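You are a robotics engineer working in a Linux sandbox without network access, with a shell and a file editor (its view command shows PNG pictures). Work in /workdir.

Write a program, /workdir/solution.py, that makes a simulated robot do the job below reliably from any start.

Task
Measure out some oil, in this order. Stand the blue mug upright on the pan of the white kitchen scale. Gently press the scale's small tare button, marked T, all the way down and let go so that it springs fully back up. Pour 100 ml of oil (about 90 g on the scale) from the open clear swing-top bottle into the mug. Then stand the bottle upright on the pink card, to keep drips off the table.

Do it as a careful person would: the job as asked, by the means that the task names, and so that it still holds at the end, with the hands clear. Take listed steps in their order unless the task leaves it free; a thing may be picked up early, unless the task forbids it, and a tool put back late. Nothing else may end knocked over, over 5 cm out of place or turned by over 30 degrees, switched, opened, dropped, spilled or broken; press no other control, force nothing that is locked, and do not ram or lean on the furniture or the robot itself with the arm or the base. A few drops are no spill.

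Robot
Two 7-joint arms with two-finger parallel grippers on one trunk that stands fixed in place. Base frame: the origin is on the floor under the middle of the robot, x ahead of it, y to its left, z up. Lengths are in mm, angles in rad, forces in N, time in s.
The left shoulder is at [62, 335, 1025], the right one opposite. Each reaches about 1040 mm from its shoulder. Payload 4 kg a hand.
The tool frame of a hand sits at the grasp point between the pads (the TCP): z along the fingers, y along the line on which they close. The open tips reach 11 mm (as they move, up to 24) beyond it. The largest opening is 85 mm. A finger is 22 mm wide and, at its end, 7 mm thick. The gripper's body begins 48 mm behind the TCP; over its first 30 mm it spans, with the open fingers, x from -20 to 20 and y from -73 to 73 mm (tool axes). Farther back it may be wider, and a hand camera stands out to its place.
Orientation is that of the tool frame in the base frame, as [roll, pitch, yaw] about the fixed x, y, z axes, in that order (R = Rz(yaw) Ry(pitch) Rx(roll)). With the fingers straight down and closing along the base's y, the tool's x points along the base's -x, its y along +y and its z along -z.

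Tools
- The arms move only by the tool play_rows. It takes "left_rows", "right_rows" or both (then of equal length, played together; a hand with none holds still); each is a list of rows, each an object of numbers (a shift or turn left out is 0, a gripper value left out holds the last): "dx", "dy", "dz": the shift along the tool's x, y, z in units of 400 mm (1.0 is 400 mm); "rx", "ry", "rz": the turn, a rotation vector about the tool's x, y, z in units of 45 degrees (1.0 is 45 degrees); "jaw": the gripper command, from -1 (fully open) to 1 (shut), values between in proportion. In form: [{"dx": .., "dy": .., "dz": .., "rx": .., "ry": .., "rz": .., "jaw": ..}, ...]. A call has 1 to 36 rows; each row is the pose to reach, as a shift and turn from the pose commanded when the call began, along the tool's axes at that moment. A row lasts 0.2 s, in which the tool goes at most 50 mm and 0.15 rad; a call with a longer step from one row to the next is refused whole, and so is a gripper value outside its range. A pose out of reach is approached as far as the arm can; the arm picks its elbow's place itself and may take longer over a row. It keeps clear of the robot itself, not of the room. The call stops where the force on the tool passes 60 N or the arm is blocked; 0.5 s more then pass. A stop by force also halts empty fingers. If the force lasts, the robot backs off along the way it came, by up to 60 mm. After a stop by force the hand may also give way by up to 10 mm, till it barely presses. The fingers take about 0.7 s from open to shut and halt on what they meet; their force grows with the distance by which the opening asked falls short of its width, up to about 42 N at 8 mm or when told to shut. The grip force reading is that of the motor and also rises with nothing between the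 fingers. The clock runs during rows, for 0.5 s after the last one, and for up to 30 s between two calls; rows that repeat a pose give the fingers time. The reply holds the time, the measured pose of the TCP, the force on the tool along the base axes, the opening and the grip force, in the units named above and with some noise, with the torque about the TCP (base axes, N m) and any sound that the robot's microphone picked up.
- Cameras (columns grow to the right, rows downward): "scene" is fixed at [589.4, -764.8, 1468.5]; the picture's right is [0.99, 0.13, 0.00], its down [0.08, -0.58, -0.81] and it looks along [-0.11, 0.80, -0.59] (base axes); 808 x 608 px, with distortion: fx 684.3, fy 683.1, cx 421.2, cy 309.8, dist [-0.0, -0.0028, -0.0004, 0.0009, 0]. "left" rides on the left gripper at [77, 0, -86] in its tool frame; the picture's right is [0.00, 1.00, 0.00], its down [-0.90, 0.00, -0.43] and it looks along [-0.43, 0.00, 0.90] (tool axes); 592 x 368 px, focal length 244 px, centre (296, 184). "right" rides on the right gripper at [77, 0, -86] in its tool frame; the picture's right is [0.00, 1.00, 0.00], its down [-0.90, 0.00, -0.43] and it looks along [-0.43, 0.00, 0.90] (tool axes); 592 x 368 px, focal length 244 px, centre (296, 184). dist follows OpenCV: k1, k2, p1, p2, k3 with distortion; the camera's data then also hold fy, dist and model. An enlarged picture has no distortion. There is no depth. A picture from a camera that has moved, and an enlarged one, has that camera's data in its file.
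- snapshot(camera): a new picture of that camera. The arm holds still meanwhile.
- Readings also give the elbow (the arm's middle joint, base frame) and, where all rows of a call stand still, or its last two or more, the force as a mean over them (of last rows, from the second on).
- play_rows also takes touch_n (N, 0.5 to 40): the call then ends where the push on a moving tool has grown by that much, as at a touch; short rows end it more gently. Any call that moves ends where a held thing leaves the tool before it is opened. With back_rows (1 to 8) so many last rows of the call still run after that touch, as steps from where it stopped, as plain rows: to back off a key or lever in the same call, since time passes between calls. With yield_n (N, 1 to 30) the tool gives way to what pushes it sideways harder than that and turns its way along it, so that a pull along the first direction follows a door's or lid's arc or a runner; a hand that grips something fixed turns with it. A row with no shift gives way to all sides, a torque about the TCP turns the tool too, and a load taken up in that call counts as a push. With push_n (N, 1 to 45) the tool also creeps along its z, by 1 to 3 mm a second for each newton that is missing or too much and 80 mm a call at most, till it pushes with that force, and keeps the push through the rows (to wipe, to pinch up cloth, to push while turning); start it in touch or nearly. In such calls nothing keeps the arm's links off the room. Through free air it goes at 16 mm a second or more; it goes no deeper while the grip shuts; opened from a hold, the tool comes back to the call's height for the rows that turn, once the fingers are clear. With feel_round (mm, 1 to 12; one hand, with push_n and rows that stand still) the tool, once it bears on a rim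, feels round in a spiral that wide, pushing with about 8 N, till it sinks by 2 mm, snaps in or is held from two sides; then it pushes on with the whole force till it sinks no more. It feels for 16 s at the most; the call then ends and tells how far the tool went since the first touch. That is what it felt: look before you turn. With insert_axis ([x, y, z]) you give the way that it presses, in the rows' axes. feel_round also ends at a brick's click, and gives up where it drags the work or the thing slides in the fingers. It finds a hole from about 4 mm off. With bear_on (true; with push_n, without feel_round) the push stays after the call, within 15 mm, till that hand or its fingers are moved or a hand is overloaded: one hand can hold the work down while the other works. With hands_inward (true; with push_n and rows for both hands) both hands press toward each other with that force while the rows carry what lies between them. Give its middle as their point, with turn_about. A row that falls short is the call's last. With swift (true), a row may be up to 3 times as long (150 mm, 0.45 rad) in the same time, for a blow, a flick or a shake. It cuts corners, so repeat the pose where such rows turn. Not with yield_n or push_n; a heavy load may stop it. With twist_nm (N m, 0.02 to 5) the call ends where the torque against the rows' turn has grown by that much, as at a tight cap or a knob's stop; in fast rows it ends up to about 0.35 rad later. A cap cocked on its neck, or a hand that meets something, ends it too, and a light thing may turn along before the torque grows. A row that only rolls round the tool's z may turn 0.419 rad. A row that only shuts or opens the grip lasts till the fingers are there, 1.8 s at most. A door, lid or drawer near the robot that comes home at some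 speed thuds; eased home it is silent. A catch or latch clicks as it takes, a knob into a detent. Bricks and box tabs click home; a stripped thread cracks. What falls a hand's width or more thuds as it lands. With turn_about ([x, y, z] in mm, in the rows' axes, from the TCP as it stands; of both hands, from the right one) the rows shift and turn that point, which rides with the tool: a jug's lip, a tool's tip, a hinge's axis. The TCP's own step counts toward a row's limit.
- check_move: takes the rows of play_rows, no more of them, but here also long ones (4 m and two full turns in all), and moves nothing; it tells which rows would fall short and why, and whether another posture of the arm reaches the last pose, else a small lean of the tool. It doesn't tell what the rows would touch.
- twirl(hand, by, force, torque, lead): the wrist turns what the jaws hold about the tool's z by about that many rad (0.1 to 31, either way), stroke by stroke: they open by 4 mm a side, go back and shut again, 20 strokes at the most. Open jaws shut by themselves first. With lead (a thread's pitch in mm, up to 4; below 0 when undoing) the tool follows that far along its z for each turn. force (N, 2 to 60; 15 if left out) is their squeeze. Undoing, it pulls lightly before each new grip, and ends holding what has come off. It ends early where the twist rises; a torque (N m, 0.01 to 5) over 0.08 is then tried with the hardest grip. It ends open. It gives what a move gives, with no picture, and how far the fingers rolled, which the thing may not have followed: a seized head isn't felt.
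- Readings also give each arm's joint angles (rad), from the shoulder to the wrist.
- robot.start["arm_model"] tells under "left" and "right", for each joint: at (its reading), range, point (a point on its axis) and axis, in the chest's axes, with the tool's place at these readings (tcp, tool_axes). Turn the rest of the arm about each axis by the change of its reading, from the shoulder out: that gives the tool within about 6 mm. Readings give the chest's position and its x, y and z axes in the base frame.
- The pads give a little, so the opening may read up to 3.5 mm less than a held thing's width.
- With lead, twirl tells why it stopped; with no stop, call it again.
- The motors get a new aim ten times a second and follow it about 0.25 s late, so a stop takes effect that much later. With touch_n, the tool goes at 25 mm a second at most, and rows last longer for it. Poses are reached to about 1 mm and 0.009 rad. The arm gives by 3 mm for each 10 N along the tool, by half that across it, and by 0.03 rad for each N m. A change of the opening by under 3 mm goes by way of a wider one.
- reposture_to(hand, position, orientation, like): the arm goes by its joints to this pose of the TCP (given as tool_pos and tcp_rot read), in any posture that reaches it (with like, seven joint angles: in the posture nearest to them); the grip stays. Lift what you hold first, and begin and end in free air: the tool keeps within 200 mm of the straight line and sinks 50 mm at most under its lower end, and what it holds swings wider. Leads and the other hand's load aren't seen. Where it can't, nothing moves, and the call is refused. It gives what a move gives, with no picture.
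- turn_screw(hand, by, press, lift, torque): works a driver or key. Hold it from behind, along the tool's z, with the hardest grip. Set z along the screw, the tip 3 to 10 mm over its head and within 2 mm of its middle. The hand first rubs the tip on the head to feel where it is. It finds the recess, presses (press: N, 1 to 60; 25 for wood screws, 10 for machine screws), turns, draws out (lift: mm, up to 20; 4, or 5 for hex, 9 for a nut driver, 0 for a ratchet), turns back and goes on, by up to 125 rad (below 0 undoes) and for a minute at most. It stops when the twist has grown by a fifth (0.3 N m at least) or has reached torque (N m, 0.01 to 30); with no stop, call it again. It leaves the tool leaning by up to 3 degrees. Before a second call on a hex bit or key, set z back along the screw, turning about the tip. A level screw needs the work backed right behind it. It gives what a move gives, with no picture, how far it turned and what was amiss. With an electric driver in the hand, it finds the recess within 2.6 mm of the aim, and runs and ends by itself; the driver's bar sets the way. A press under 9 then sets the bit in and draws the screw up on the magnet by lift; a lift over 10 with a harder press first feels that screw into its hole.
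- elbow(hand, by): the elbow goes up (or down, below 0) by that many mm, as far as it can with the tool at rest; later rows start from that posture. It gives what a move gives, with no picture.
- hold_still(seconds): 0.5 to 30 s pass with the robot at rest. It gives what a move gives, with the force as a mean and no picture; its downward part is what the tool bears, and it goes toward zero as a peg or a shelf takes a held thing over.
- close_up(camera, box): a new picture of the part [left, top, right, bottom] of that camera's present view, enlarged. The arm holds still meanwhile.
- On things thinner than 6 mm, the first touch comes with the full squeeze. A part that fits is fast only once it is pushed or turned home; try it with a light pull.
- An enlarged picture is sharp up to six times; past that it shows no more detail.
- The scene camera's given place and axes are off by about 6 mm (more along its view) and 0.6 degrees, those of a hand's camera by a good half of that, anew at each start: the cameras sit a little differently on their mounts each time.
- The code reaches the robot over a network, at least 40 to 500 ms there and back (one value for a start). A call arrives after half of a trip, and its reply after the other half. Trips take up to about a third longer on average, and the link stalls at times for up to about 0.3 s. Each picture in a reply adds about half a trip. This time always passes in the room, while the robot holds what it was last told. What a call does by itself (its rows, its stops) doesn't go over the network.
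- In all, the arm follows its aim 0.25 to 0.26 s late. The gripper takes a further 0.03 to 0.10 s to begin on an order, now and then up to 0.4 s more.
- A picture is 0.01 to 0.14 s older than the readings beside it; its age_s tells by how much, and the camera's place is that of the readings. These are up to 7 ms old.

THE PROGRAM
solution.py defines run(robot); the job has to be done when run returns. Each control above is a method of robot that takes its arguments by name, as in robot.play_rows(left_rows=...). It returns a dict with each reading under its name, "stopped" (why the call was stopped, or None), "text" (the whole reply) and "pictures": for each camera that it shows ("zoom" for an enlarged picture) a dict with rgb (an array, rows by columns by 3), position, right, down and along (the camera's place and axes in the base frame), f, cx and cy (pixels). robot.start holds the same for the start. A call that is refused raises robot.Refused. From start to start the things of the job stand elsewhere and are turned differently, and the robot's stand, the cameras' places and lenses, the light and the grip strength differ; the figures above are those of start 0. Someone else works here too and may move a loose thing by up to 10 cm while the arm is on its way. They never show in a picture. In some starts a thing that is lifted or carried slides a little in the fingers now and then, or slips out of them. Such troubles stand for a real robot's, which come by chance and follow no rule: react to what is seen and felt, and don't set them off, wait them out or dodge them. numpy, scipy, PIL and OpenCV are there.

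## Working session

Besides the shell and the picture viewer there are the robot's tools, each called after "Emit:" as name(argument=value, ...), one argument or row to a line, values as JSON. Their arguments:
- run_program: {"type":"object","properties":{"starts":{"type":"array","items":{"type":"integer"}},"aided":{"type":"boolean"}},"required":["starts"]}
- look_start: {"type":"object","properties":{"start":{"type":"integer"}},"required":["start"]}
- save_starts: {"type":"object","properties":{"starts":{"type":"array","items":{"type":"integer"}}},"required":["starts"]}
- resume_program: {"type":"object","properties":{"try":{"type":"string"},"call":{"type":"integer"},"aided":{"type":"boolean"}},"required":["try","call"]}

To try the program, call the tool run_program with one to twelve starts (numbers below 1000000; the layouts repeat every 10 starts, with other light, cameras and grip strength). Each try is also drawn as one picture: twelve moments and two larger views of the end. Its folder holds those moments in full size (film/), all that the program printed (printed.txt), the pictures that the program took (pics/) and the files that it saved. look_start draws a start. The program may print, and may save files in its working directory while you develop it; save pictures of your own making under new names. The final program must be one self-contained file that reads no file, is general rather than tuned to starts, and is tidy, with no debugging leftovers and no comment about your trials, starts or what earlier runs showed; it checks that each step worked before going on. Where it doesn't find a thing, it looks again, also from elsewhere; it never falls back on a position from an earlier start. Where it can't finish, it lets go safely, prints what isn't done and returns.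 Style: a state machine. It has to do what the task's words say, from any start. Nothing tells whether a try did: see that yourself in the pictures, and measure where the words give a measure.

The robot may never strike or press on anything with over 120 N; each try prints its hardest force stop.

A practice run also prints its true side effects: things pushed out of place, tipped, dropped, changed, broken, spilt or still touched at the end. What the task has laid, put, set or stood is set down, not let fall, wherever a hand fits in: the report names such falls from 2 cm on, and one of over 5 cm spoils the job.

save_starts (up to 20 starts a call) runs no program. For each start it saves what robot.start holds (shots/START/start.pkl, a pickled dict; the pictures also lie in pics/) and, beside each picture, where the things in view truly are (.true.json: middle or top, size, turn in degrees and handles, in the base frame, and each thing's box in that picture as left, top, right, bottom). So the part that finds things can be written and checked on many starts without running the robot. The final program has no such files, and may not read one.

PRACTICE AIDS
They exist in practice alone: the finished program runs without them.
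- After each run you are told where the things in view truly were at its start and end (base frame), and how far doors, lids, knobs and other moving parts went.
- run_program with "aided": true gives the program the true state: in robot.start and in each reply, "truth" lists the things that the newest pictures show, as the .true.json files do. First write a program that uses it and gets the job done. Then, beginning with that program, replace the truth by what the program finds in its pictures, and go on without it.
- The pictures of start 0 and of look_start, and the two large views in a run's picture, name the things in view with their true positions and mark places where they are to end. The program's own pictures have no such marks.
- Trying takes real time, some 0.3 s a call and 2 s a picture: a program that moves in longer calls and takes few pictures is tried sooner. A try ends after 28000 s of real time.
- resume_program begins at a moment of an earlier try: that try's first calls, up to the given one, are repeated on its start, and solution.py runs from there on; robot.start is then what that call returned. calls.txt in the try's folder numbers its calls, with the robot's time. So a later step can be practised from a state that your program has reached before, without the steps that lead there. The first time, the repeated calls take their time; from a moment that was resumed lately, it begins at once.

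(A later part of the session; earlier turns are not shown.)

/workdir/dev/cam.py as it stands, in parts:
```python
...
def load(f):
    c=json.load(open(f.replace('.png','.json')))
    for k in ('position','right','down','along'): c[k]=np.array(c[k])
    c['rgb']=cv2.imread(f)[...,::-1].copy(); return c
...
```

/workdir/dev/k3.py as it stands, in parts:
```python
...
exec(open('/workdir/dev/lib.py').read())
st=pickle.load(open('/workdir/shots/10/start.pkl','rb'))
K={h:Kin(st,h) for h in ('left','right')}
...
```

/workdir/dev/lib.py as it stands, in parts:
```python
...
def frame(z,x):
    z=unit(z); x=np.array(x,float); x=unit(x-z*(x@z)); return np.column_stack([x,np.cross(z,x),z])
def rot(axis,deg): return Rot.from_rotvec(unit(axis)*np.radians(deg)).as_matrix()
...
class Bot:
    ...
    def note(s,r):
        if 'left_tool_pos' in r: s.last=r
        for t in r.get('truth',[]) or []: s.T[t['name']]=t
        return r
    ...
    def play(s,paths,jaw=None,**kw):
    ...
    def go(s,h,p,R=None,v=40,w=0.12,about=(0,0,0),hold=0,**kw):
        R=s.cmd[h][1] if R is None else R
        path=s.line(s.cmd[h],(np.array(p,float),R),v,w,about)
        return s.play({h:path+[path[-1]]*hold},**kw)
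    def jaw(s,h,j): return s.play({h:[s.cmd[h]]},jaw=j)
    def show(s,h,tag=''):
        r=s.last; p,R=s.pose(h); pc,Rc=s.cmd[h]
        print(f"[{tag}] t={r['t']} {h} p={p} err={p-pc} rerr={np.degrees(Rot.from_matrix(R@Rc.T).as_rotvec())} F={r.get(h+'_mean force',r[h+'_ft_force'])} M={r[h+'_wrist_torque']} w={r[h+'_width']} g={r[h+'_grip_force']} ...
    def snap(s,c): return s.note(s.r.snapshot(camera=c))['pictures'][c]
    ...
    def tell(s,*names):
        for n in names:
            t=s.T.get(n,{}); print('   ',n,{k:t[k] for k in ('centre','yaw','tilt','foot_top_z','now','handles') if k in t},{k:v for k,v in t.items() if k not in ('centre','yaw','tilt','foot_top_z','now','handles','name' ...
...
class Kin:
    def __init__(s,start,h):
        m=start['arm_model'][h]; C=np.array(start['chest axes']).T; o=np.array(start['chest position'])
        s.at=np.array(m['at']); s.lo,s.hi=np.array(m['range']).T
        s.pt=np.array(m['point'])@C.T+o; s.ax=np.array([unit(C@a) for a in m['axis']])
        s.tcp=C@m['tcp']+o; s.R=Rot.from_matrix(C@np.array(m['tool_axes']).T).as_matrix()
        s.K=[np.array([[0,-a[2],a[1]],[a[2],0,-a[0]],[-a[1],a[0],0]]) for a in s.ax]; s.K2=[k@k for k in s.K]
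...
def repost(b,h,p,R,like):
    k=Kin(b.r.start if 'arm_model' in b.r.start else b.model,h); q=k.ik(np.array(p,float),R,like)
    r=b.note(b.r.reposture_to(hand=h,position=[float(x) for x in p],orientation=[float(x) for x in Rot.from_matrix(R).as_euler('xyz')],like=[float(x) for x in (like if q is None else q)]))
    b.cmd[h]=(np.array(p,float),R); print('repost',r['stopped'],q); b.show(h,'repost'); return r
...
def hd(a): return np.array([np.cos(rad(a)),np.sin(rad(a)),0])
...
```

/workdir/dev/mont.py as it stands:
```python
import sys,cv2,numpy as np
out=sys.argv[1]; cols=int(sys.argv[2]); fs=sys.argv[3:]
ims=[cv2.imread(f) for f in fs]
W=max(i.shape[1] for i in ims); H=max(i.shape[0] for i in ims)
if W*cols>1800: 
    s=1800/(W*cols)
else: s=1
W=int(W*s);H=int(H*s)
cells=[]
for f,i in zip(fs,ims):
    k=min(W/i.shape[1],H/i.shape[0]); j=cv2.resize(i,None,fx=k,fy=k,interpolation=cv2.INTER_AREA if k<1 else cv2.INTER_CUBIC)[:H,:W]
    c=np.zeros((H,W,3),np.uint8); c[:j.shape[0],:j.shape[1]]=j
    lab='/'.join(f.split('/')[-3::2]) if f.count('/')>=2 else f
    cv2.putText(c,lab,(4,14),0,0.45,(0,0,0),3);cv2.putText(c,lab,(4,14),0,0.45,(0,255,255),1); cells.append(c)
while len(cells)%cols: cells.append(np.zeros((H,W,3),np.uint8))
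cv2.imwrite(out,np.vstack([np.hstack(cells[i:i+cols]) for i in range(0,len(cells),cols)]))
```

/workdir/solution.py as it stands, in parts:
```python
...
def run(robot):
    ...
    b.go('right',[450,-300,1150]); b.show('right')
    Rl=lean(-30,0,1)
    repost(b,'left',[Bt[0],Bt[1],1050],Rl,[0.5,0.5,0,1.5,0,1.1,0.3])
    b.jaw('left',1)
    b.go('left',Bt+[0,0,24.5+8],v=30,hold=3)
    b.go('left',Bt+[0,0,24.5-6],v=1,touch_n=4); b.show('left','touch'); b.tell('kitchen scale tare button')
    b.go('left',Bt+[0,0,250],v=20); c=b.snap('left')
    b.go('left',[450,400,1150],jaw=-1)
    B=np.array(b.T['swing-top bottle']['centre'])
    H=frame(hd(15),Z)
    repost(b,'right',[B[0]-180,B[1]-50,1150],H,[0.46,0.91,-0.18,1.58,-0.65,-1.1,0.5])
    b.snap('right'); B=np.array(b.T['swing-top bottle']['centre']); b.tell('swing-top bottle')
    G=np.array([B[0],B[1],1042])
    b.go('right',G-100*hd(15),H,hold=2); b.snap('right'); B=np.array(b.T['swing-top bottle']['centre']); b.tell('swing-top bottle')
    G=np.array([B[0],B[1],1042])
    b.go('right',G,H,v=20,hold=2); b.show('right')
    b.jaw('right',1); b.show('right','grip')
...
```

View /workdir/tmp/a.png

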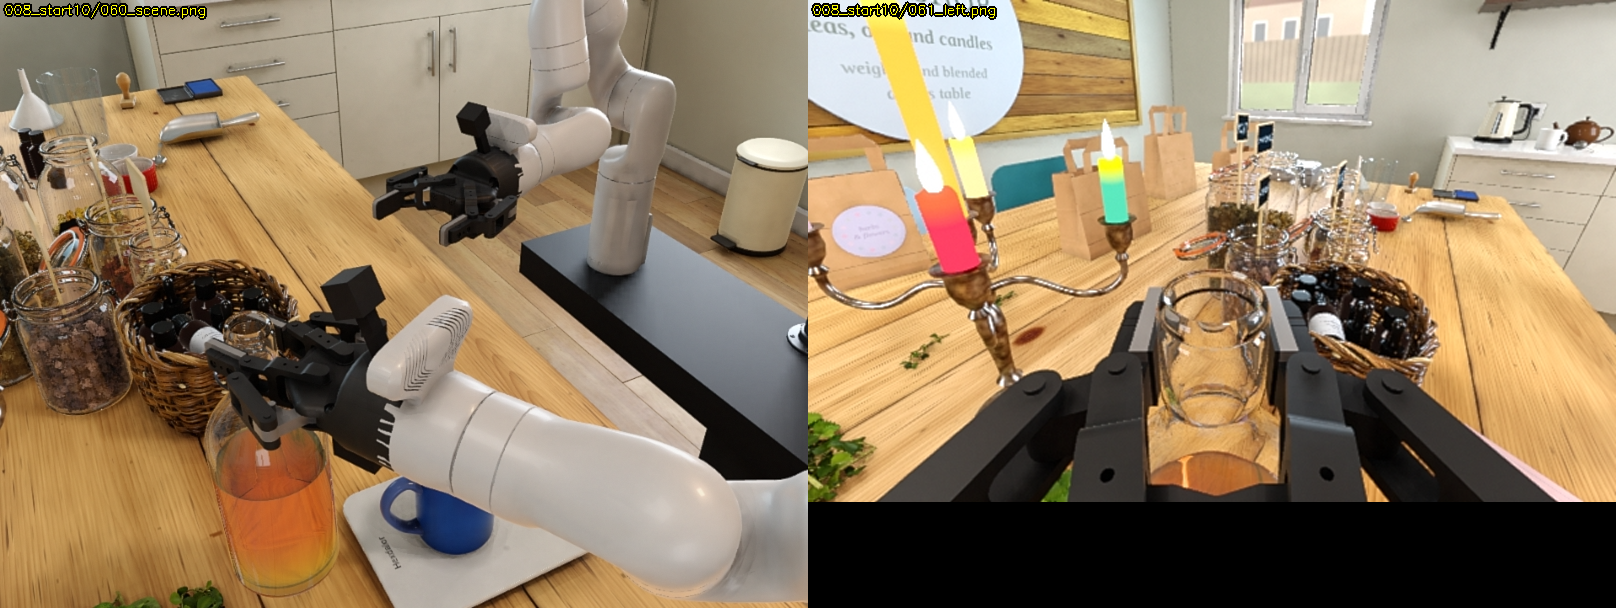

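```bash
cd /workdir; python - <<'E'
import pickle
st=pickle.load(open('shots/10/start.pkl','rb'))
import numpy as np
def conv(o):
    if isinstance(o,dict): return {k:conv(v) for k,v in o.items()}
    if isinstance(o,np.ndarray): return o.tolist()
    return o
open('dev/model10.py','w').write('MODEL='+repr({k:conv(st[k]) for k in ('arm_model','chest axes','chest position')})+'\n')
E
cat > dev/e7.py <<'E'
exec(open('/dev/null').read())
def pour_poses(M,th,de=-75,gam=15,psi=20,chi=8,back=200,zb=45,gap=0):
    d=hd(de); t=np.cross(Z,d)
    c,s=np.cos(rad(th)),np.sin(rad(th)); u=c*Z+s*d; n=c*d-s*Z
    f=min(1,s/np.sin(rad(75)))
    lip=np.array([M[0],M[1],0])-d*(12+back*(1-f))
    lip[2]=max(950,845+260*c+36*s+15*min(1,th/70)**2)
    base=lip-12*n-260*u
    Rl=frame(rot(u,gam)@n,u)
    Rr=frame((t*np.cos(rad(psi))-u*np.sin(rad(psi)))*np.cos(rad(chi))+n*np.sin(rad(chi)),-n)
    return {'left':(base+240*u,Rl),'right':(base+zb*u+(48.5+gap)*n-11*Rr[:,0],Rr)}
def tilt(b,M,a,c,step,hold=3,**kw):
    n=int(np.ceil(abs(c-a)/step)); ths=[a+(c-a)*(i+1)/n for i in range(n)]+[c]*hold
    P=[pour_poses(M,t,**kw) for t in ths]
    return b.play({h:[p[h] for p in P] for h in ('left','right')})
def run(robot):
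    b=Bot(robot); b.model=MODEL
    M=np.array([617,100,0])
    P=pour_poses(M,0); p,R=P['left']
    b.go('left',[770,230,1085],v=15); b.go('left',p,R,v=15,hold=3); b.show('left')
    p,R=pour_poses(M,0,gap=25)['right']
    repost(b,'right',p-R[:,2]*110+[0,0,60],R,[1.5,1.2,0.5,1.3,-1.9,-0.7,2.3])
    b.jaw('right',1)
    b.go('right',p,R,v=15,hold=2); b.show('right')
    b.snap('scene'); b.snap('right')
    p,R=pour_poses(M,0,gap=-4)['right']
    b.go('right',p,R,v=2,touch_n=1); b.show('right','touch'); b.show('left'); print(pour_poses(M,0)['right'][0])
    th=0
    for t in (15,30,45,60,70):
        tilt(b,M,th,t,2); th=t
        b.show('left',t); b.show('right',t); b.snap('left'); b.tell('swing-top bottle')
    b.snap('scene'); b.snap('right')
E
sed -i '1d' dev/e7.py; cat > dev/mk.sh <<'E'
#!/bin/bash
cat /workdir/dev/lib.py /workdir/dev/model10.py "${@/#//workdir/dev/}" > /workdir/solution.py
E
dev/mk.sh e7.py; python -c "import ast;ast.parse(open('solution.py').read())"
```

```text
(no output)
```

Emit:
resume_program(
  try="008_start10",
  call=47,
  aided=true,
)

```text
start 10: the program ran to its end; ended at 147 s after 20 calls; force stops 0; side effects: oil flask tipped; oil flask is still touched; picture: runs/009_start10/film.png
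truly, at the start (base frame, mm): mug middle [422.0, -268.0, 847.0], turned 123.0 degrees; kitchen scale pan top [618.0, 100.0, 818.0], turned -90.0 degrees; kitchen scale tare button middle [514.0, 45.0, 819.0], slid to -0.0 (shut 0.0, open 2.0); swing-top bottle middle [809.0, -47.0, 930.0], turned 7.0 degrees; order card middle [572.0, -176.0, 800.0], turned -26.0 degrees; kitchen scale middle [600.0, 100.0, 809.0], turned -90.0 degrees; bottle stopper middle [782.0, -21.0, 996.0], turned to 115.0 degrees (shut 0.0, open 115.0); wire lever middle [824.0, -62.0, 1017.0], turned to 0.1 degrees (shut 34.0, open 0.0); bottle cap middle [707.0, -245.0, 913.0], turned 3.0 degrees; dropper cap middle [705.0, -203.0, 875.0], turned -117.0 degrees; dropper cap middle [733.0, -178.0, 875.0], turned -134.0 degrees
truly, at the end (base frame, mm): mug middle [637.0, 99.0, 865.0], turned -5.0 degrees; kitchen scale pan top [618.0, 100.0, 818.0], turned -90.0 degrees; kitchen scale tare button middle [514.0, 45.0, 819.0], slid to -0.0 (shut 0.0, open 2.0); swing-top bottle middle [581.0, 238.0, 945.0], turned 11.0 degrees; order card middle [572.0, -176.0, 800.0], turned -26.0 degrees; wire lever middle [612.0, 156.0, 962.0], turned to 0.9 degrees (shut 34.0, open 0.0); bottle stopper middle [573.0, 187.0, 1000.0], turned to 115.0 degrees (shut 0.0, open 115.0); kitchen scale middle [600.0, 100.0, 809.0], turned -90.0 degrees; tool drawer middle [601.0, 70.0, 678.0], slid to 0.0 (shut 0.0, open 310.0); oregano sprig middle [867.0, 103.0, 810.0], turned 90.0 degrees; dropper cap middle [733.0, -178.0, 875.0], turned -134.0 degrees; dropper cap middle [705.0, -203.0, 875.0], turned -117.0 degrees; dropper bottle middle [733.0, -178.0, 853.0], turned -134.0 degrees; mint sprig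 middle [930.0, 318.0, 810.0], turned 90.0 degrees; mint sprig middle [932.0, 184.0, 810.0], turned -90.0 degrees; sage sprig middle [931.0, 64.0, 810.0], turned 90.0 degrees
truly, parts that move: kitchen scale tare button slides from 0 (shut) to 2 (open) mm: -0 at the start, -0 to 1.5 on the way, -0 at the end; bottle stopper turns from 0 (shut) to 115 (open) degrees: 115 at the start, 115 to 115 on the way, 115 at the end; wire lever turns from 34 (shut) to 0 (open) degrees: 0.1 at the start, 0.1 to 0.9 on the way, 0.9 at the end; tool drawer slides from 0 (shut) to 310 (open) mm: 0 at the start, 0 to 0 on the way, 0 at the end
15, 0.0, 0.06] w=0.0 g=26.4 q=[1.417, 1.1, 0.497, 1.358, -1.662, -0.569, 2.107] el=[125.4, 42.0, 1212.1]
    swing-top bottle {'centre': [566.0, 298.0, 984.0], 'yaw': 8.0, 'tilt': 16, 'foot_top_z': [844.0, 1123.0]} {}
[30] t=137.8 left p=[ 583.3  225.7 1079.3] err=[-0.35  1.23 -0.3 ] rerr=[ 0.01  0.01 -0.13] F=[-1.08, 4.99, -10.52] M=[0.0, -0.01, -0.06] w=34.3 g=33.6 q=[-1.058, 0.635, -1.136, 1.833, -0.698, 0.613, 1.827] el=[172.7, 546.0, 1364.2]
[30] t=137.8 right p=[571.8 265.4 879.9] err=[ 1.4  -2.94 -1.58] rerr=[ 0.36  0.28 -0.12] F=[1.24, -5.17, -2.08] M=[0.2, 0.02, 0.04] w=0.0 g=26.9 q=[1.442, 1.101, 0.572, 1.445, -1.388, -0.456, 1.552] el=[114.3, 41.4, 1212.6]
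    swing-top bottle {'centre': [570.0, 278.0, 983.0], 'yaw': 8.0, 'tilt': 30, 'foot_top_z': [844.0, 1123.0]} {}
[45] t=140.8 left p=[ 593.4  188.  1055.9] err=[-0.77  2.79  1.05] rerr=[-0.12  0.1  -0.02] F=[-0.57, 6.78, -8.28] M=[-0.04, -0.05, -0.17] w=34.3 g=33.0 q=[-0.728, 0.463, -0.887, 1.754, -0.503, 0.614, 1.538] el=[189.8, 455.5, 1403.6]
[45] t=140.8 right p=[571.  272.8 872. ] err=[ 2.94 -4.3  -3.33] rerr=[ 0.05  0.34 -0.  ] F=[0.69, -6.79, -4.15] M=[0.3, -0.02, 0.04] w=0.0 g=26.8 q=[1.367, 1.087, 0.464, 1.499, -1.033, -0.534, 1.044] el=[143.6, 37.1, 1219.3]
    swing-top bottle {'centre': [576.0, 261.0, 975.0], 'yaw': 9.0, 'tilt': 43, 'foot_top_z': [844.0, 1106.0]} {}
[60] t=143.8 left p=[ 600.7  155.4 1018.3] err=[-1.8   1.3   0.71] rerr=[ 0.08  0.5  -0.26] F=[-1.24, 5.85, -5.43] M=[-0.12, 0.09, -0.05] w=34.3 g=33.0 q=[-0.286, 0.424, -0.576, 1.656, -0.169, 0.656, 1.159] el=[220.0, 383.6, 1407.6]
[60] t=143.8 right p=[566.9 282.9 862.4] err=[ 1.69 -4.82 -6.52] rerr=[-0.01  0.61  0.16] F=[1.77, -5.85, -7.34] M=[0.34, -0.03, 0.04] w=0.0 g=26.0 q=[1.269, 1.093, 0.316, 1.536, -0.791, -0.684, 0.67] el=[178.8, 24.2, 1218.4]
    swing-top bottle {'centre': [579.0, 246.0, 959.0], 'yaw': 10.0, 'tilt': 58, 'foot_top_z': [844.0, 1074.0]} {}
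[70] t=146.2 left p=[604.7 139.7 987.9] err=[-1.86  0.74  0.71] rerr=[-0.14  0.53 -0.03] F=[-1.86, 5.41, -4.25] M=[-0.12, 0.2, 0.02] w=34.3 g=33.0 q=[-0.028, 0.464, -0.403, 1.585, 0.047, 0.723, 0.93] el=[244.8, 338.8, 1401.7]
[70] t=146.2 right p=[564.2 290.5 856.1] err=[ 1.07 -4.98 -8.76] rerr=[-0.06  0.46  0.06] F=[2.0, -5.46, -8.45] M=[0.38, -0.02, 0.02] w=0.0 g=26.6 q=[1.22, 1.121, 0.239, 1.541, -0.689, -0.794, 0.468] el=[195.5, 24.3, 1205.8]
    swing-top bottle {'centre': [581.0, 238.0, 945.0], 'yaw': 11.0, 'tilt': 67, 'foot_top_z': [844.0, 1045.0]} {}
```

```bash
cd /workdir; head -20 runs/009_start10/printed.txt; cat runs/009_start10/calls.txt | tail -22; ls runs/009_start10/pics/*.png; python dev/mont.py tmp/a.png 3 $(ls runs/009_start10/pics/*.png | tail -9)
```

```text
[] t=116.5 left p=[ 560.2  316.6 1084.6] err=[ 1.18  0.23 -0.4 ] rerr=[-0.01 -0.01 -0.02] F=[-0.22, 0.04, -12.46] M=[-0.04, 0.04, -0.02] w=34.3 g=32.9 q=[-1.34, 1.161, -1.274, 1.885, -0.806, 0.726, 2.18] el=[137.3, 704.3, 1196.7]
repost None [ 1.63  0.87  0.52  1.53 -1.87 -0.78  2.55]
[repost] t=124.0 right p=[476.8 222.7 987.6] err=[ 0.16 -0.07 -0.18] rerr=[ 0.06 -0.21 -0.18] F=[0.4, -0.7, 0.7] M=[-0.01, 0.01, -0.02] w=85.4 g=0.0 q=[1.592, 0.859, 0.454, 1.524, -1.831, -0.822, 2.536] el=[58.9, -9.1, 1296.9]
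[] t=128.4 right p=[578.8 233.7 889.8] err=[-0.68 -0.78 -0.72] rerr=[-0.06 -0.17 -0.3 ] F=[0.28, 0.38, 0.02] M=[0.04, 0.0, -0.01] w=0.0 g=26.9 q=[1.417, 1.11, 0.489, 1.354, -1.733, -0.667, 2.403] el=[123.4, 42.0, 1210.3]
STOP stopped in row 13 (right hand): the force on the tool changed by as much as was asked; the commanded pose now lies on the row's line, as far along as the tool got
[touch] t=132.0 right p=[573.9 254.2 890. ] err=[0. 0. 0.] rerr=[0. 0. 0.] F=[-0.2, 0.0, -0.4] M=[-0.04, 0.0, 0.02] w=0.0 g=26.7 q=[1.407, 1.129, 0.447, 1.276, -1.785, -0.712, 2.484] el=[129.3, 46.1, 1203.3]
[] t=132.0 left p=[ 560.2  316.5 1084.8] err=[ 1.18  0.13 -0.2 ] rerr=[-0.1  -0.04 -0.02] F=[0.2, -0.7, -12.3] M=[-0.01, 0.01, -0.01] w=34.3 g=32.3 q=[-1.34, 1.162, -1.274, 1.887, -0.806, 0.724, 2.18] el=[138.3, 703.9, 1199.8]
[573.01 258.63 890.52]
[15] t=134.8 left p=[ 572.7  270.8 1089.9] err=[ 1.04  1.59 -0.03] rerr=[ 0.18 -0.01 -0.08] F=[-0.55, 3.78, -11.91] M=[0.12, 0.04, -0.06] w=34.3 g=32.5 q=[-1.243, 0.887, -1.253, 1.876, -0.78, 0.646, 2.03] el=[156.6, 637.2, 1296.0]
[15] t=134.8 right p=[573.5 260.7 886.7] err=[ 1.41 -1.34 -0.01] rerr=[ 0.04  0.21 -0.1 ] F=[0.54, -3.31, -0.77] M=[0.15, 0.0, 0.06] w=0.0 g=26.4 q=[1.417, 1.1, 0.497, 1.358, -1.662, -0.569, 2.107] el=[125.4, 42.0, 1212.1]
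    swing-top bottle {'centre': [566.0, 298.0, 984.0], 'yaw': 8.0, 'tilt': 16, 'foot_top_z': [844.0, 1123.0]} {}
[30] t=137.8 left p=[ 583.3  225.7 1079.3] err=[-0.35  1.23 -0.3 ] rerr=[ 0.01  0.01 -0.13] F=[-1.08, 4.99, -10.52] M=[0.0, -0.01, -0.06] w=34.3 g=33.6 q=[-1.058, 0.635, -1.136, 1.833, -0.698, 0.613, 1.827] el=[172.7, 546.0, 1364.2]
[30] t=137.8 right p=[571.8 265.4 879.9] err=[ 1.4  -2.94 -1.58] rerr=[ 0.36  0.28 -0.12] F=[1.24, -5.17, -2.08] M=[0.2, 0.02, 0.04] w=0.0 g=26.9 q=[1.442, 1.101, 0.572, 1.445, -1.388, -0.456, 1.552] el=[114.3, 41.4, 1212.6]
    swing-top bottle {'centre': [570.0, 278.0, 983.0], 'yaw': 8.0, 'tilt': 30, 'foot_top_z': [844.0, 1123.0]} {}
[45] t=140.8 left p=[ 593.4  188.  1055.9] err=[-0.77  2.79  1.05] rerr=[-0.12  0.1  -0.02] F=[-0.57, 6.78, -8.28] M=[-0.04, -0.05, -0.17] w=34.3 g=33.0 q=[-0.728, 0.463, -0.887, 1.754, -0.503, 0.614, 1.538] el=[189.8, 455.5, 1403.6]
[45] t=140.8 right p=[571.  272.8 872. ] err=[ 2.94 -4.3  -3.33] rerr=[ 0.05  0.34 -0.  ] F=[0.69, -6.79, -4.15] M=[0.3, -0.02, 0.04] w=0.0 g=26.8 q=[1.367, 1.087, 0.464, 1.499, -1.033, -0.534, 1.044] el=[143.6, 37.1, 1219.3]
    swing-top bottle {'centre': [576.0, 261.0, 975.0], 'yaw': 9.0, 'tilt': 43, 'foot_top_z': [844.0, 1106.0]} {}
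[60] t=143.8 left p=[ 600.7  155.4 1018.3] err=[-1.8   1.3   0.71] rerr=[ 0.08  0.5  -0.26] F=[-1.24, 5.85, -5.43] M=[-0.12, 0.09, -0.05] w=34.3 g=33.0 q=[-0.286, 0.424, -0.576, 1.656, -0.169, 0.656, 1.159] el=[220.0, 383.6, 1407.6]
[60] t=143.8 right p=[566.9 282.9 862.4] err=[ 1.69 -4.82 -6.52] rerr=[-0.01  0.61  0.16] F=[1.77, -5.85, -7.34] M=[0.34, -0.03, 0.04] w=0.0 g=26.0 q=[1.269, 1.093, 0.316, 1.536, -0.791, -0.684, 0.67] el=[178.8, 24.2, 1218.4]
    swing-top bottle {'centre': [579.0, 246.0, 959.0], 'yaw': 10.0, 'tilt': 58, 'foot_top_z': [844.0, 1074.0]} {}
46 108.2 s snapshot
47 108.4 s snapshot
48 111.3 s play_rows
49 116.5 s play_rows
50 124.0 s reposture_to
51 125.4 s play_rows
52 128.4 s play_rows
53 128.5 s snapshot
54 128.7 s snapshot
55 132.0 s play_rows
56 134.8 s play_rows
57 134.9 s snapshot
58 137.8 s play_rows
59 137.9 s snapshot
60 140.8 s play_rows
61 140.9 s snapshot
62 143.8 s play_rows
63 143.9 s snapshot
64 146.2 s play_rows
65 146.3 s snapshot
66 146.5 s snapshot
67 146.7 s snapshot
runs/009_start10/pics/062_left.png
runs/009_start10/pics/070_scene.png
runs/009_start10/pics/071_right.png
runs/009_start10/pics/074_left.png
runs/009_start10/pics/077_left.png
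runs/009_start10/pics/079_left.png
runs/009_start10/pics/081_left.png
runs/009_start10/pics/084_left.png
runs/009_start10/pics/085_scene.png
runs/009_start10/pics/086_right.png
```

View /workdir/tmp/a.png

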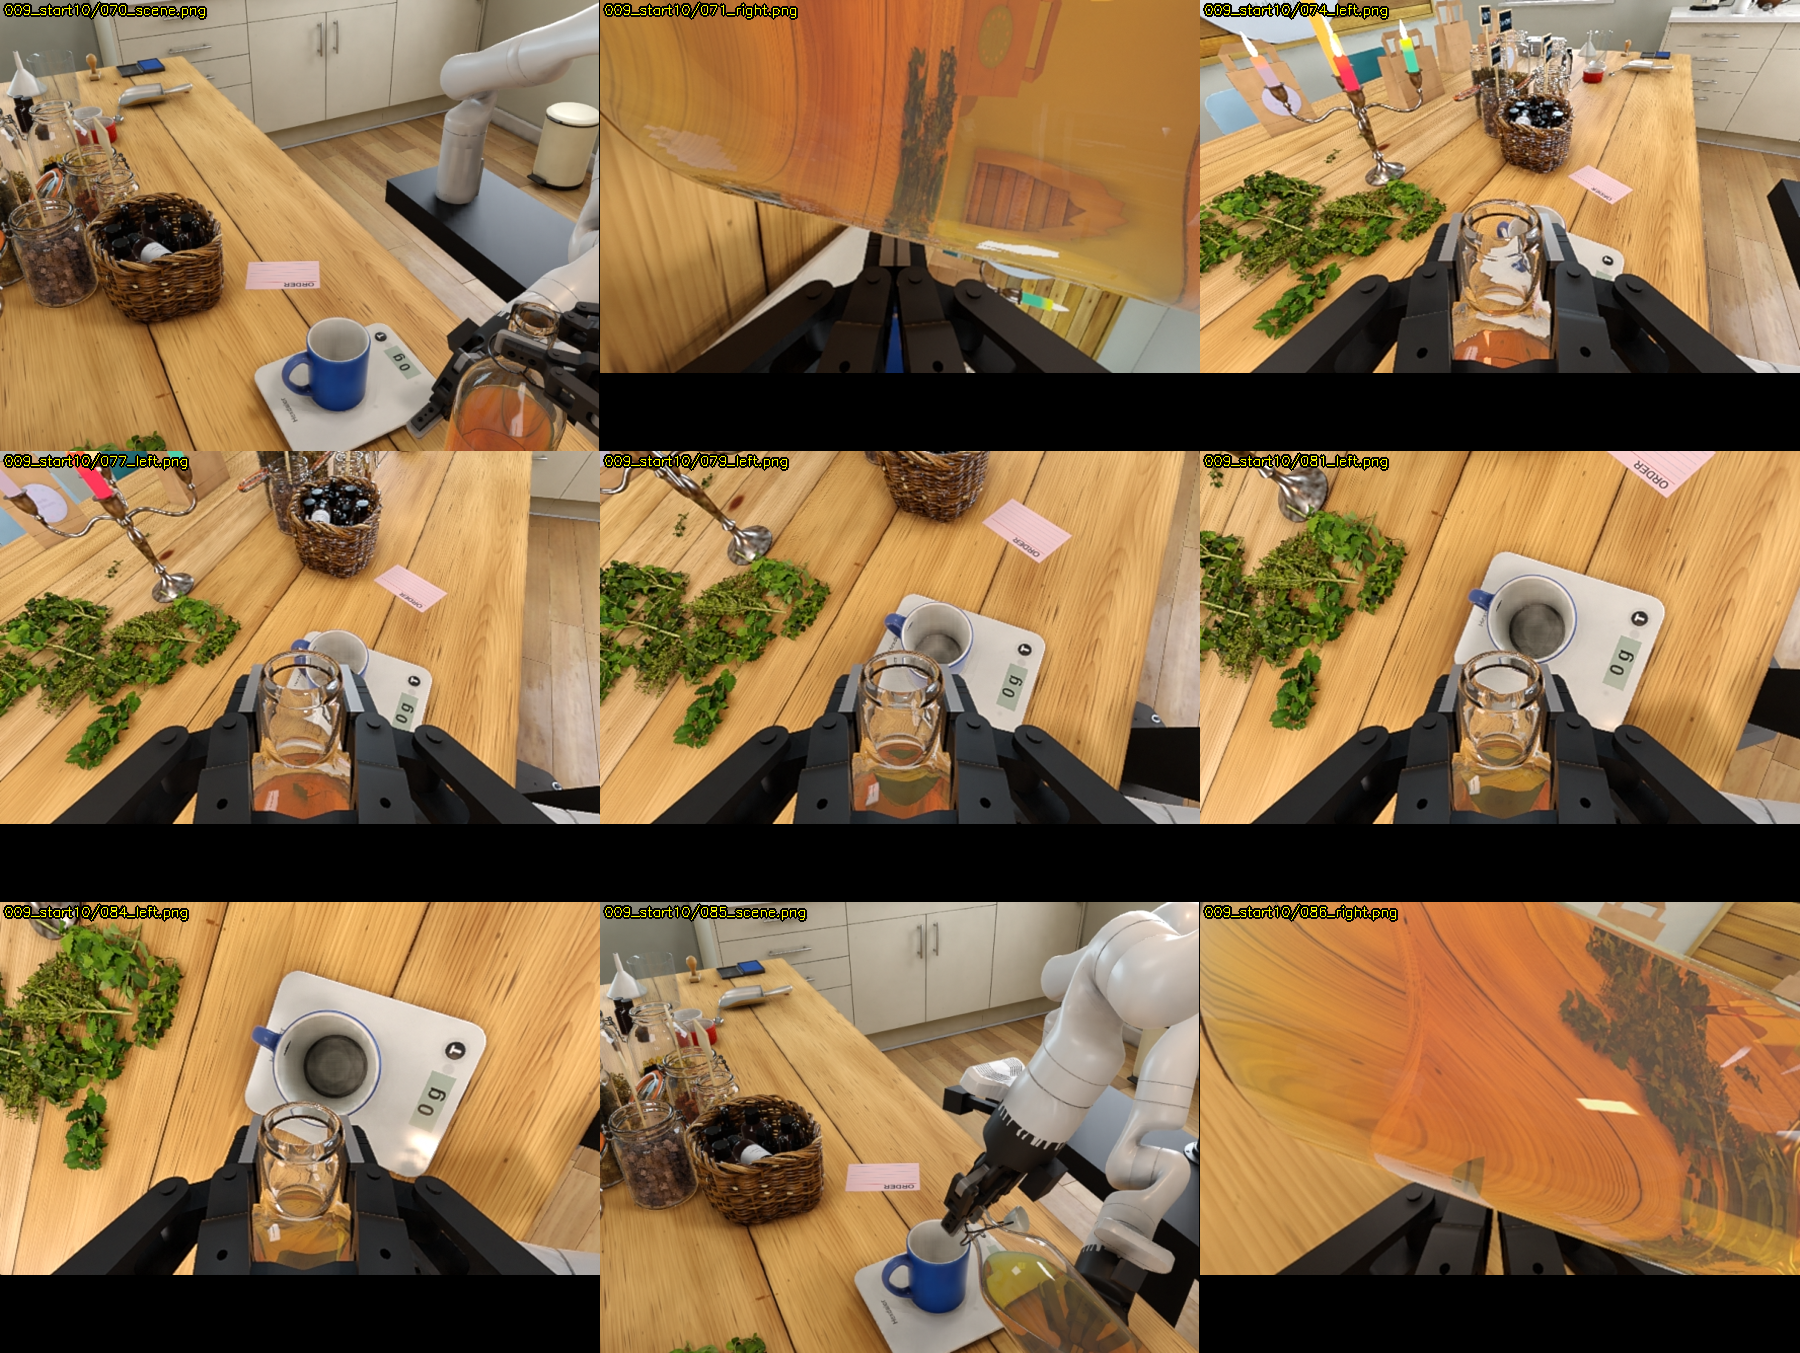

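```bash
cd /workdir; sed -n '1,/^def run/p' dev/e7.py | sed '$d' > dev/pour.py
cat > dev/e8.py <<'E'
def run(robot):
    b=Bot(robot); b.model=MODEL
    M=np.array([617,100,0]); b.cmd=pour_poses(M,70)
    D=np.array([514,102,818])
    th=70
    for t in (76,78,80,81,82,83,84,85):
        tilt(b,M,th,t,1,hold=1); th=t
        b.show('left',t); b.show('right',t); c=b.snap('left'); b.tell('swing-top bottle','mug','kitchen scale')
        b.note(robot.hold_still(seconds=2)); b.snap('left'); print(b.last['t'],b.last['text'][-200:])
    tilt(b,M,th,75,2); b.snap('left'); b.snap('scene')
E
dev/mk.sh pour.py e8.py
```

```text
(no output)
```

Emit:
resume_program(
  try="009_start10",
  call=67,
  aided=true,
)

```text
start 10: the program ran to its end; ended at 183 s after 35 calls; force stops 0; side effects: oil flask tipped; oil flask is still touched; picture: runs/010_start10/film.png
truly, at the start (base frame, mm): mug middle [422.0, -268.0, 847.0], turned 123.0 degrees; kitchen scale pan top [618.0, 100.0, 818.0], turned -90.0 degrees; kitchen scale tare button middle [514.0, 45.0, 819.0], slid to -0.0 (shut 0.0, open 2.0); swing-top bottle middle [809.0, -47.0, 930.0], turned 7.0 degrees; order card middle [572.0, -176.0, 800.0], turned -26.0 degrees; kitchen scale middle [600.0, 100.0, 809.0], turned -90.0 degrees; bottle stopper middle [782.0, -21.0, 996.0], turned to 115.0 degrees (shut 0.0, open 115.0); wire lever middle [824.0, -62.0, 1017.0], turned to 0.1 degrees (shut 34.0, open 0.0); bottle cap middle [707.0, -245.0, 913.0], turned 3.0 degrees; dropper cap middle [705.0, -203.0, 875.0], turned -117.0 degrees; dropper cap middle [733.0, -178.0, 875.0], turned -134.0 degrees
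truly, at the end (base frame, mm): mug middle [637.0, 99.0, 865.0], turned -5.0 degrees; kitchen scale pan top [618.0, 100.0, 818.0], turned -90.0 degrees; kitchen scale tare button middle [514.0, 45.0, 819.0], slid to -0.0 (shut 0.0, open 2.0); swing-top bottle middle [582.0, 237.0, 936.0], turned 12.0 degrees; order card middle [572.0, -176.0, 800.0], turned -26.0 degrees; wire lever middle [614.0, 154.0, 946.0], turned to 0.8 degrees (shut 34.0, open 0.0); bottle stopper middle [577.0, 181.0, 988.0], turned to 115.0 degrees (shut 0.0, open 115.0); kitchen scale middle [600.0, 100.0, 809.0], turned -90.0 degrees; candle snuffer middle [548.0, 530.0, 818.0], turned 2.0 degrees; tool drawer middle [601.0, 70.0, 678.0], slid to 0.0 (shut 0.0, open 310.0); oregano sprig middle [867.0, 103.0, 810.0], turned 90.0 degrees; dropper cap middle [733.0, -178.0, 875.0], turned -134.0 degrees; dropper bottle middle [733.0, -178.0, 853.0], turned -134.0 degrees; dropper cap middle [705.0, -203.0, 875.0], turned -117.0 degrees; mint sprig middle [932.0, 184.0, 810.0], turned -90.0 degrees; sage sprig middle [931.0, 64.0, 810.0], turned 90.0 degrees
truly, parts that move: kitchen scale tare button slides from 0 (shut) to 2 (open) mm: -0 at the start, -0 to -0 on the way, -0 at the end; bottle stopper turns from 0 (shut) to 115 (open) degrees: 115 at the start, 115 to 115 on the way, 115 at the end; wire lever turns from 34 (shut) to 0 (open) degrees: 0.1 at the start, 0.1 to 0.9 on the way, 0.8 at the end; tool drawer slides from 0 (shut) to 310 (open) mm: 0 at the start, 0 to 0 on the way, 0 at the end
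_z': [866.0, 1018.0]} {}
    mug {'centre': [637.0, 99.0, 865.0], 'yaw': -5.0, 'tilt': 0, 'foot_top_z': [818.0, 913.0], 'handles': [[690.0, 94.0, 873.0]]} {}
    kitchen scale {'centre': [600.0, 100.0, 809.0], 'yaw': -90.0, 'tilt': 0, 'foot_top_z': [800.0, 818.0]} {}
171.9  [1.175, 1.133, 0.154, 1.522, -0.625, -0.888, 0.279]
right_elbow: [212.3, 20.5, 1203.0]
chest position: [0.2, 0.1, 1024.7]
chest axes: [[1.0, 0.0, -0.0002], [0.0, 1.0, -0.0001], [0.0002, 0.0001, 1.0]]
[84] t=173.1 left p=[606.6 132.  962. ] err=[-1.82 -0.02  2.16] rerr=[-0.21  0.49 -0.23] F=[-1.7, 4.1, -3.4] M=[-0.09, 0.16, -0.01] w=34.3 g=33.0 q=[0.227, 0.546, -0.25, 1.452, 0.265, 0.908, 0.737] el=[271.7, 287.2, 1385.3]
[84] t=173.1 right p=[559.5 309.2 871.2] err=[ 0.92 -3.27 -9.25] rerr=[0.01 0.63 0.25] F=[1.1, -3.5, -10.1] M=[0.29, -0.03, 0.04] w=0.0 g=26.2 q=[1.168, 1.129, 0.147, 1.525, -0.606, -0.901, 0.255] el=[214.5, 16.7, 1205.5]
    swing-top bottle {'centre': [581.0, 238.0, 944.0], 'yaw': 12.0, 'tilt': 81, 'foot_top_z': [870.0, 1018.0]} {}
    mug {'centre': [637.0, 99.0, 865.0], 'yaw': -5.0, 'tilt': 0, 'foot_top_z': [818.0, 913.0], 'handles': [[690.0, 94.0, 873.0]]} {}
    kitchen scale {'centre': [600.0, 100.0, 809.0], 'yaw': -90.0, 'tilt': 0, 'foot_top_z': [800.0, 818.0]} {}
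175.8  [1.168, 1.129, 0.147, 1.525, -0.606, -0.901, 0.255]
right_elbow: [213.9, 18.6, 1203.9]
chest position: [0.2, 0.1, 1024.7]
chest axes: [[1.0, 0.0, -0.0002], [0.0, 1.0, -0.0001], [0.0002, 0.0001, 1.0]]
[85] t=177.0 left p=[606.7 131.5 961.9] err=[-1.77 -0.35  1.69] rerr=[-0.25  0.54 -0.22] F=[-1.6, 2.6, -2.9] M=[-0.13, 0.16, 0.05] w=34.3 g=32.8 q=[0.241, 0.553, -0.243, 1.436, 0.276, 0.929, 0.728] el=[274.9, 285.3, 1382.5]
[85] t=177.0 right p=[558.7 310.3 874. ] err=[  0.43  -3.31 -10.09] rerr=[-0.08  0.82  0.18] F=[1.6, -3.7, -9.4] M=[0.34, -0.05, 0.06] w=0.0 g=26.7 q=[1.164, 1.126, 0.141, 1.527, -0.602, -0.904, 0.241] el=[212.2, 15.4, 1205.6]
    swing-top bottle {'centre': [581.0, 237.0, 946.0], 'yaw': 12.0, 'tilt': 82, 'foot_top_z': [874.0, 1018.0]} {}
    mug {'centre': [637.0, 99.0, 865.0], 'yaw': -5.0, 'tilt': 0, 'foot_top_z': [818.0, 913.0], 'handles': [[690.0, 94.0, 873.0]]} {}
    kitchen scale {'centre': [600.0, 100.0, 809.0], 'yaw': -90.0, 'tilt': 0, 'foot_top_z': [800.0, 818.0]} {}
179.8 : [1.164, 1.126, 0.14, 1.527, -0.602, -0.904, 0.241]
right_elbow: [212.2, 15.4, 1205.6]
chest position: [0.2, 0.1, 1024.7]
chest axes: [[1.0, 0.0, -0.0002], [0.0, 1.0, -0.0001], [0.0002, 0.0001, 1.0]]
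```

```bash
cd /workdir; grep -E "^\[|swing" runs/010_start10/printed.txt | cut -c1-170; python dev/mont.py tmp/a.png 4 $(ls runs/010_start10/pics/*.png | tail -16)
```

```text
[76] t=148.7 left p=[606.1 134.  965.9] err=[-2.02  0.86  1.26] rerr=[-0.27  0.63 -0.17] F=[0.0, 5.1, -3.5] M=[-0.02, 0.14, -0.08] w=34.3 g=33.0 q=[0.094, 0.508, -0.328, 
[76] t=148.7 right p=[562.3 297.2 850.5] err=[ 0.69 -3.96 -9.46] rerr=[-0.04  0.76 -0.08] F=[0.7, -4.2, -8.4] M=[0.17, -0.08, 0.03] w=0.0 g=26.6 q=[1.192, 1.145, 0.19, 1.
    swing-top bottle {'centre': [581.0, 236.0, 933.0], 'yaw': 11.0, 'tilt': 73, 'foot_top_z': [843.0, 1023.0]} {}
[78] t=153.0 left p=[606.6 133.7 959.6] err=[-1.59  0.8   2.02] rerr=[-0.35  0.73 -0.29] F=[-0.1, 3.5, -4.4] M=[-0.15, 0.13, -0.02] w=34.3 g=32.6 q=[0.127, 0.524, -0.305,
[78] t=153.0 right p=[561.6 301.  850. ] err=[ 0.84 -3.34 -9.05] rerr=[-0.17  0.63  0.11] F=[1.4, -3.8, -8.2] M=[0.18, -0.05, 0.09] w=0.0 g=26.3 q=[1.185, 1.154, 0.18, 1.
    swing-top bottle {'centre': [582.0, 237.0, 930.0], 'yaw': 12.0, 'tilt': 75, 'foot_top_z': [844.0, 1016.0]} {}
[80] t=157.2 left p=[606.4 132.7 959.7] err=[-1.86  0.07  1.36] rerr=[-0.08  0.63 -0.11] F=[-1.5, 3.5, -2.5] M=[0.0, 0.25, 0.06] w=34.3 g=32.6 q=[0.169, 0.531, -0.281, 1.
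[80] t=157.2 right p=[560.5 303.3 856.5] err=[ 0.53 -3.99 -9.58] rerr=[-0.03  0.67 -0.08] F=[1.7, -4.3, -10.0] M=[0.16, -0.06, 0.0] w=0.0 g=26.8 q=[1.18, 1.147, 0.168, 1.
    swing-top bottle {'centre': [581.0, 237.0, 934.0], 'yaw': 12.0, 'tilt': 77, 'foot_top_z': [852.0, 1016.0]} {}
[81] t=161.2 left p=[606.4 133.2 960.7] err=[-1.9   0.71  1.98] rerr=[-0.43  0.72 -0.01] F=[-2.4, 3.2, -1.7] M=[0.03, 0.27, 0.05] w=34.3 g=32.9 q=[0.18, 0.534, -0.276, 1.
[81] t=161.2 right p=[559.7 304.8 859.8] err=[ 0.1  -3.88 -9.84] rerr=[-0.35  0.53  0.06] F=[0.6, -4.1, -9.5] M=[0.23, -0.03, 0.08] w=0.0 g=26.6 q=[1.18, 1.143, 0.164, 1.
    swing-top bottle {'centre': [581.0, 238.0, 937.0], 'yaw': 12.0, 'tilt': 78, 'foot_top_z': [856.0, 1017.0]} {}
[82] t=165.1 left p=[606.6 132.8 961.2] err=[-1.74  0.47  2.1 ] rerr=[-0.34  0.51 -0.08] F=[-1.0, 3.6, -3.0] M=[-0.05, 0.15, -0.04] w=34.3 g=32.9 q=[0.195, 0.538, -0.267,
[82] t=165.1 right p=[560.  306.3 863.3] err=[ 0.76 -3.7  -9.92] rerr=[-0.34  0.6  -0.01] F=[0.1, -4.4, -9.7] M=[0.26, -0.13, 0.01] w=0.0 g=26.9 q=[1.176, 1.138, 0.159, 1
    swing-top bottle {'centre': [581.0, 238.0, 939.0], 'yaw': 12.0, 'tilt': 79, 'foot_top_z': [861.0, 1018.0]} {}
[83] t=169.1 left p=[606.7 132.4 961.8] err=[-1.68  0.22  2.33] rerr=[-0.31  0.52 -0.19] F=[-0.6, 3.5, -3.5] M=[-0.1, 0.2, -0.01] w=34.3 g=33.1 q=[0.211, 0.543, -0.258, 1
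[83] t=169.1 right p=[559.4 307.7 867.3] err=[ 0.5  -3.56 -9.52] rerr=[-0.34  0.82 -0.09] F=[0.5, -2.6, -9.4] M=[0.35, -0.07, 0.01] w=0.0 g=26.0 q=[1.175, 1.133, 0.154, 1
    swing-top bottle {'centre': [581.0, 238.0, 942.0], 'yaw': 12.0, 'tilt': 80, 'foot_top_z': [866.0, 1018.0]} {}
[84] t=173.1 left p=[606.6 132.  962. ] err=[-1.82 -0.02  2.16] rerr=[-0.21  0.49 -0.23] F=[-1.7, 4.1, -3.4] M=[-0.09, 0.16, -0.01] w=34.3 g=33.0 q=[0.227, 0.546, -0.25, 
[84] t=173.1 right p=[559.5 309.2 871.2] err=[ 0.92 -3.27 -9.25] rerr=[0.01 0.63 0.25] F=[1.1, -3.5, -10.1] M=[0.29, -0.03, 0.04] w=0.0 g=26.2 q=[1.168, 1.129, 0.147, 1.5
    swing-top bottle {'centre': [581.0, 238.0, 944.0], 'yaw': 12.0, 'tilt': 81, 'foot_top_z': [870.0, 1018.0]} {}
[85] t=177.0 left p=[606.7 131.5 961.9] err=[-1.77 -0.35  1.69] rerr=[-0.25  0.54 -0.22] F=[-1.6, 2.6, -2.9] M=[-0.13, 0.16, 0.05] w=34.3 g=32.8 q=[0.241, 0.553, -0.243, 
[85] t=177.0 right p=[558.7 310.3 874. ] err=[  0.43  -3.31 -10.09] rerr=[-0.08  0.82  0.18] F=[1.6, -3.7, -9.4] M=[0.34, -0.05, 0.06] w=0.0 g=26.7 q=[1.164, 1.126, 0.141
    swing-top bottle {'centre': [581.0, 237.0, 946.0], 'yaw': 12.0, 'tilt': 82, 'foot_top_z': [874.0, 1018.0]} {}
```

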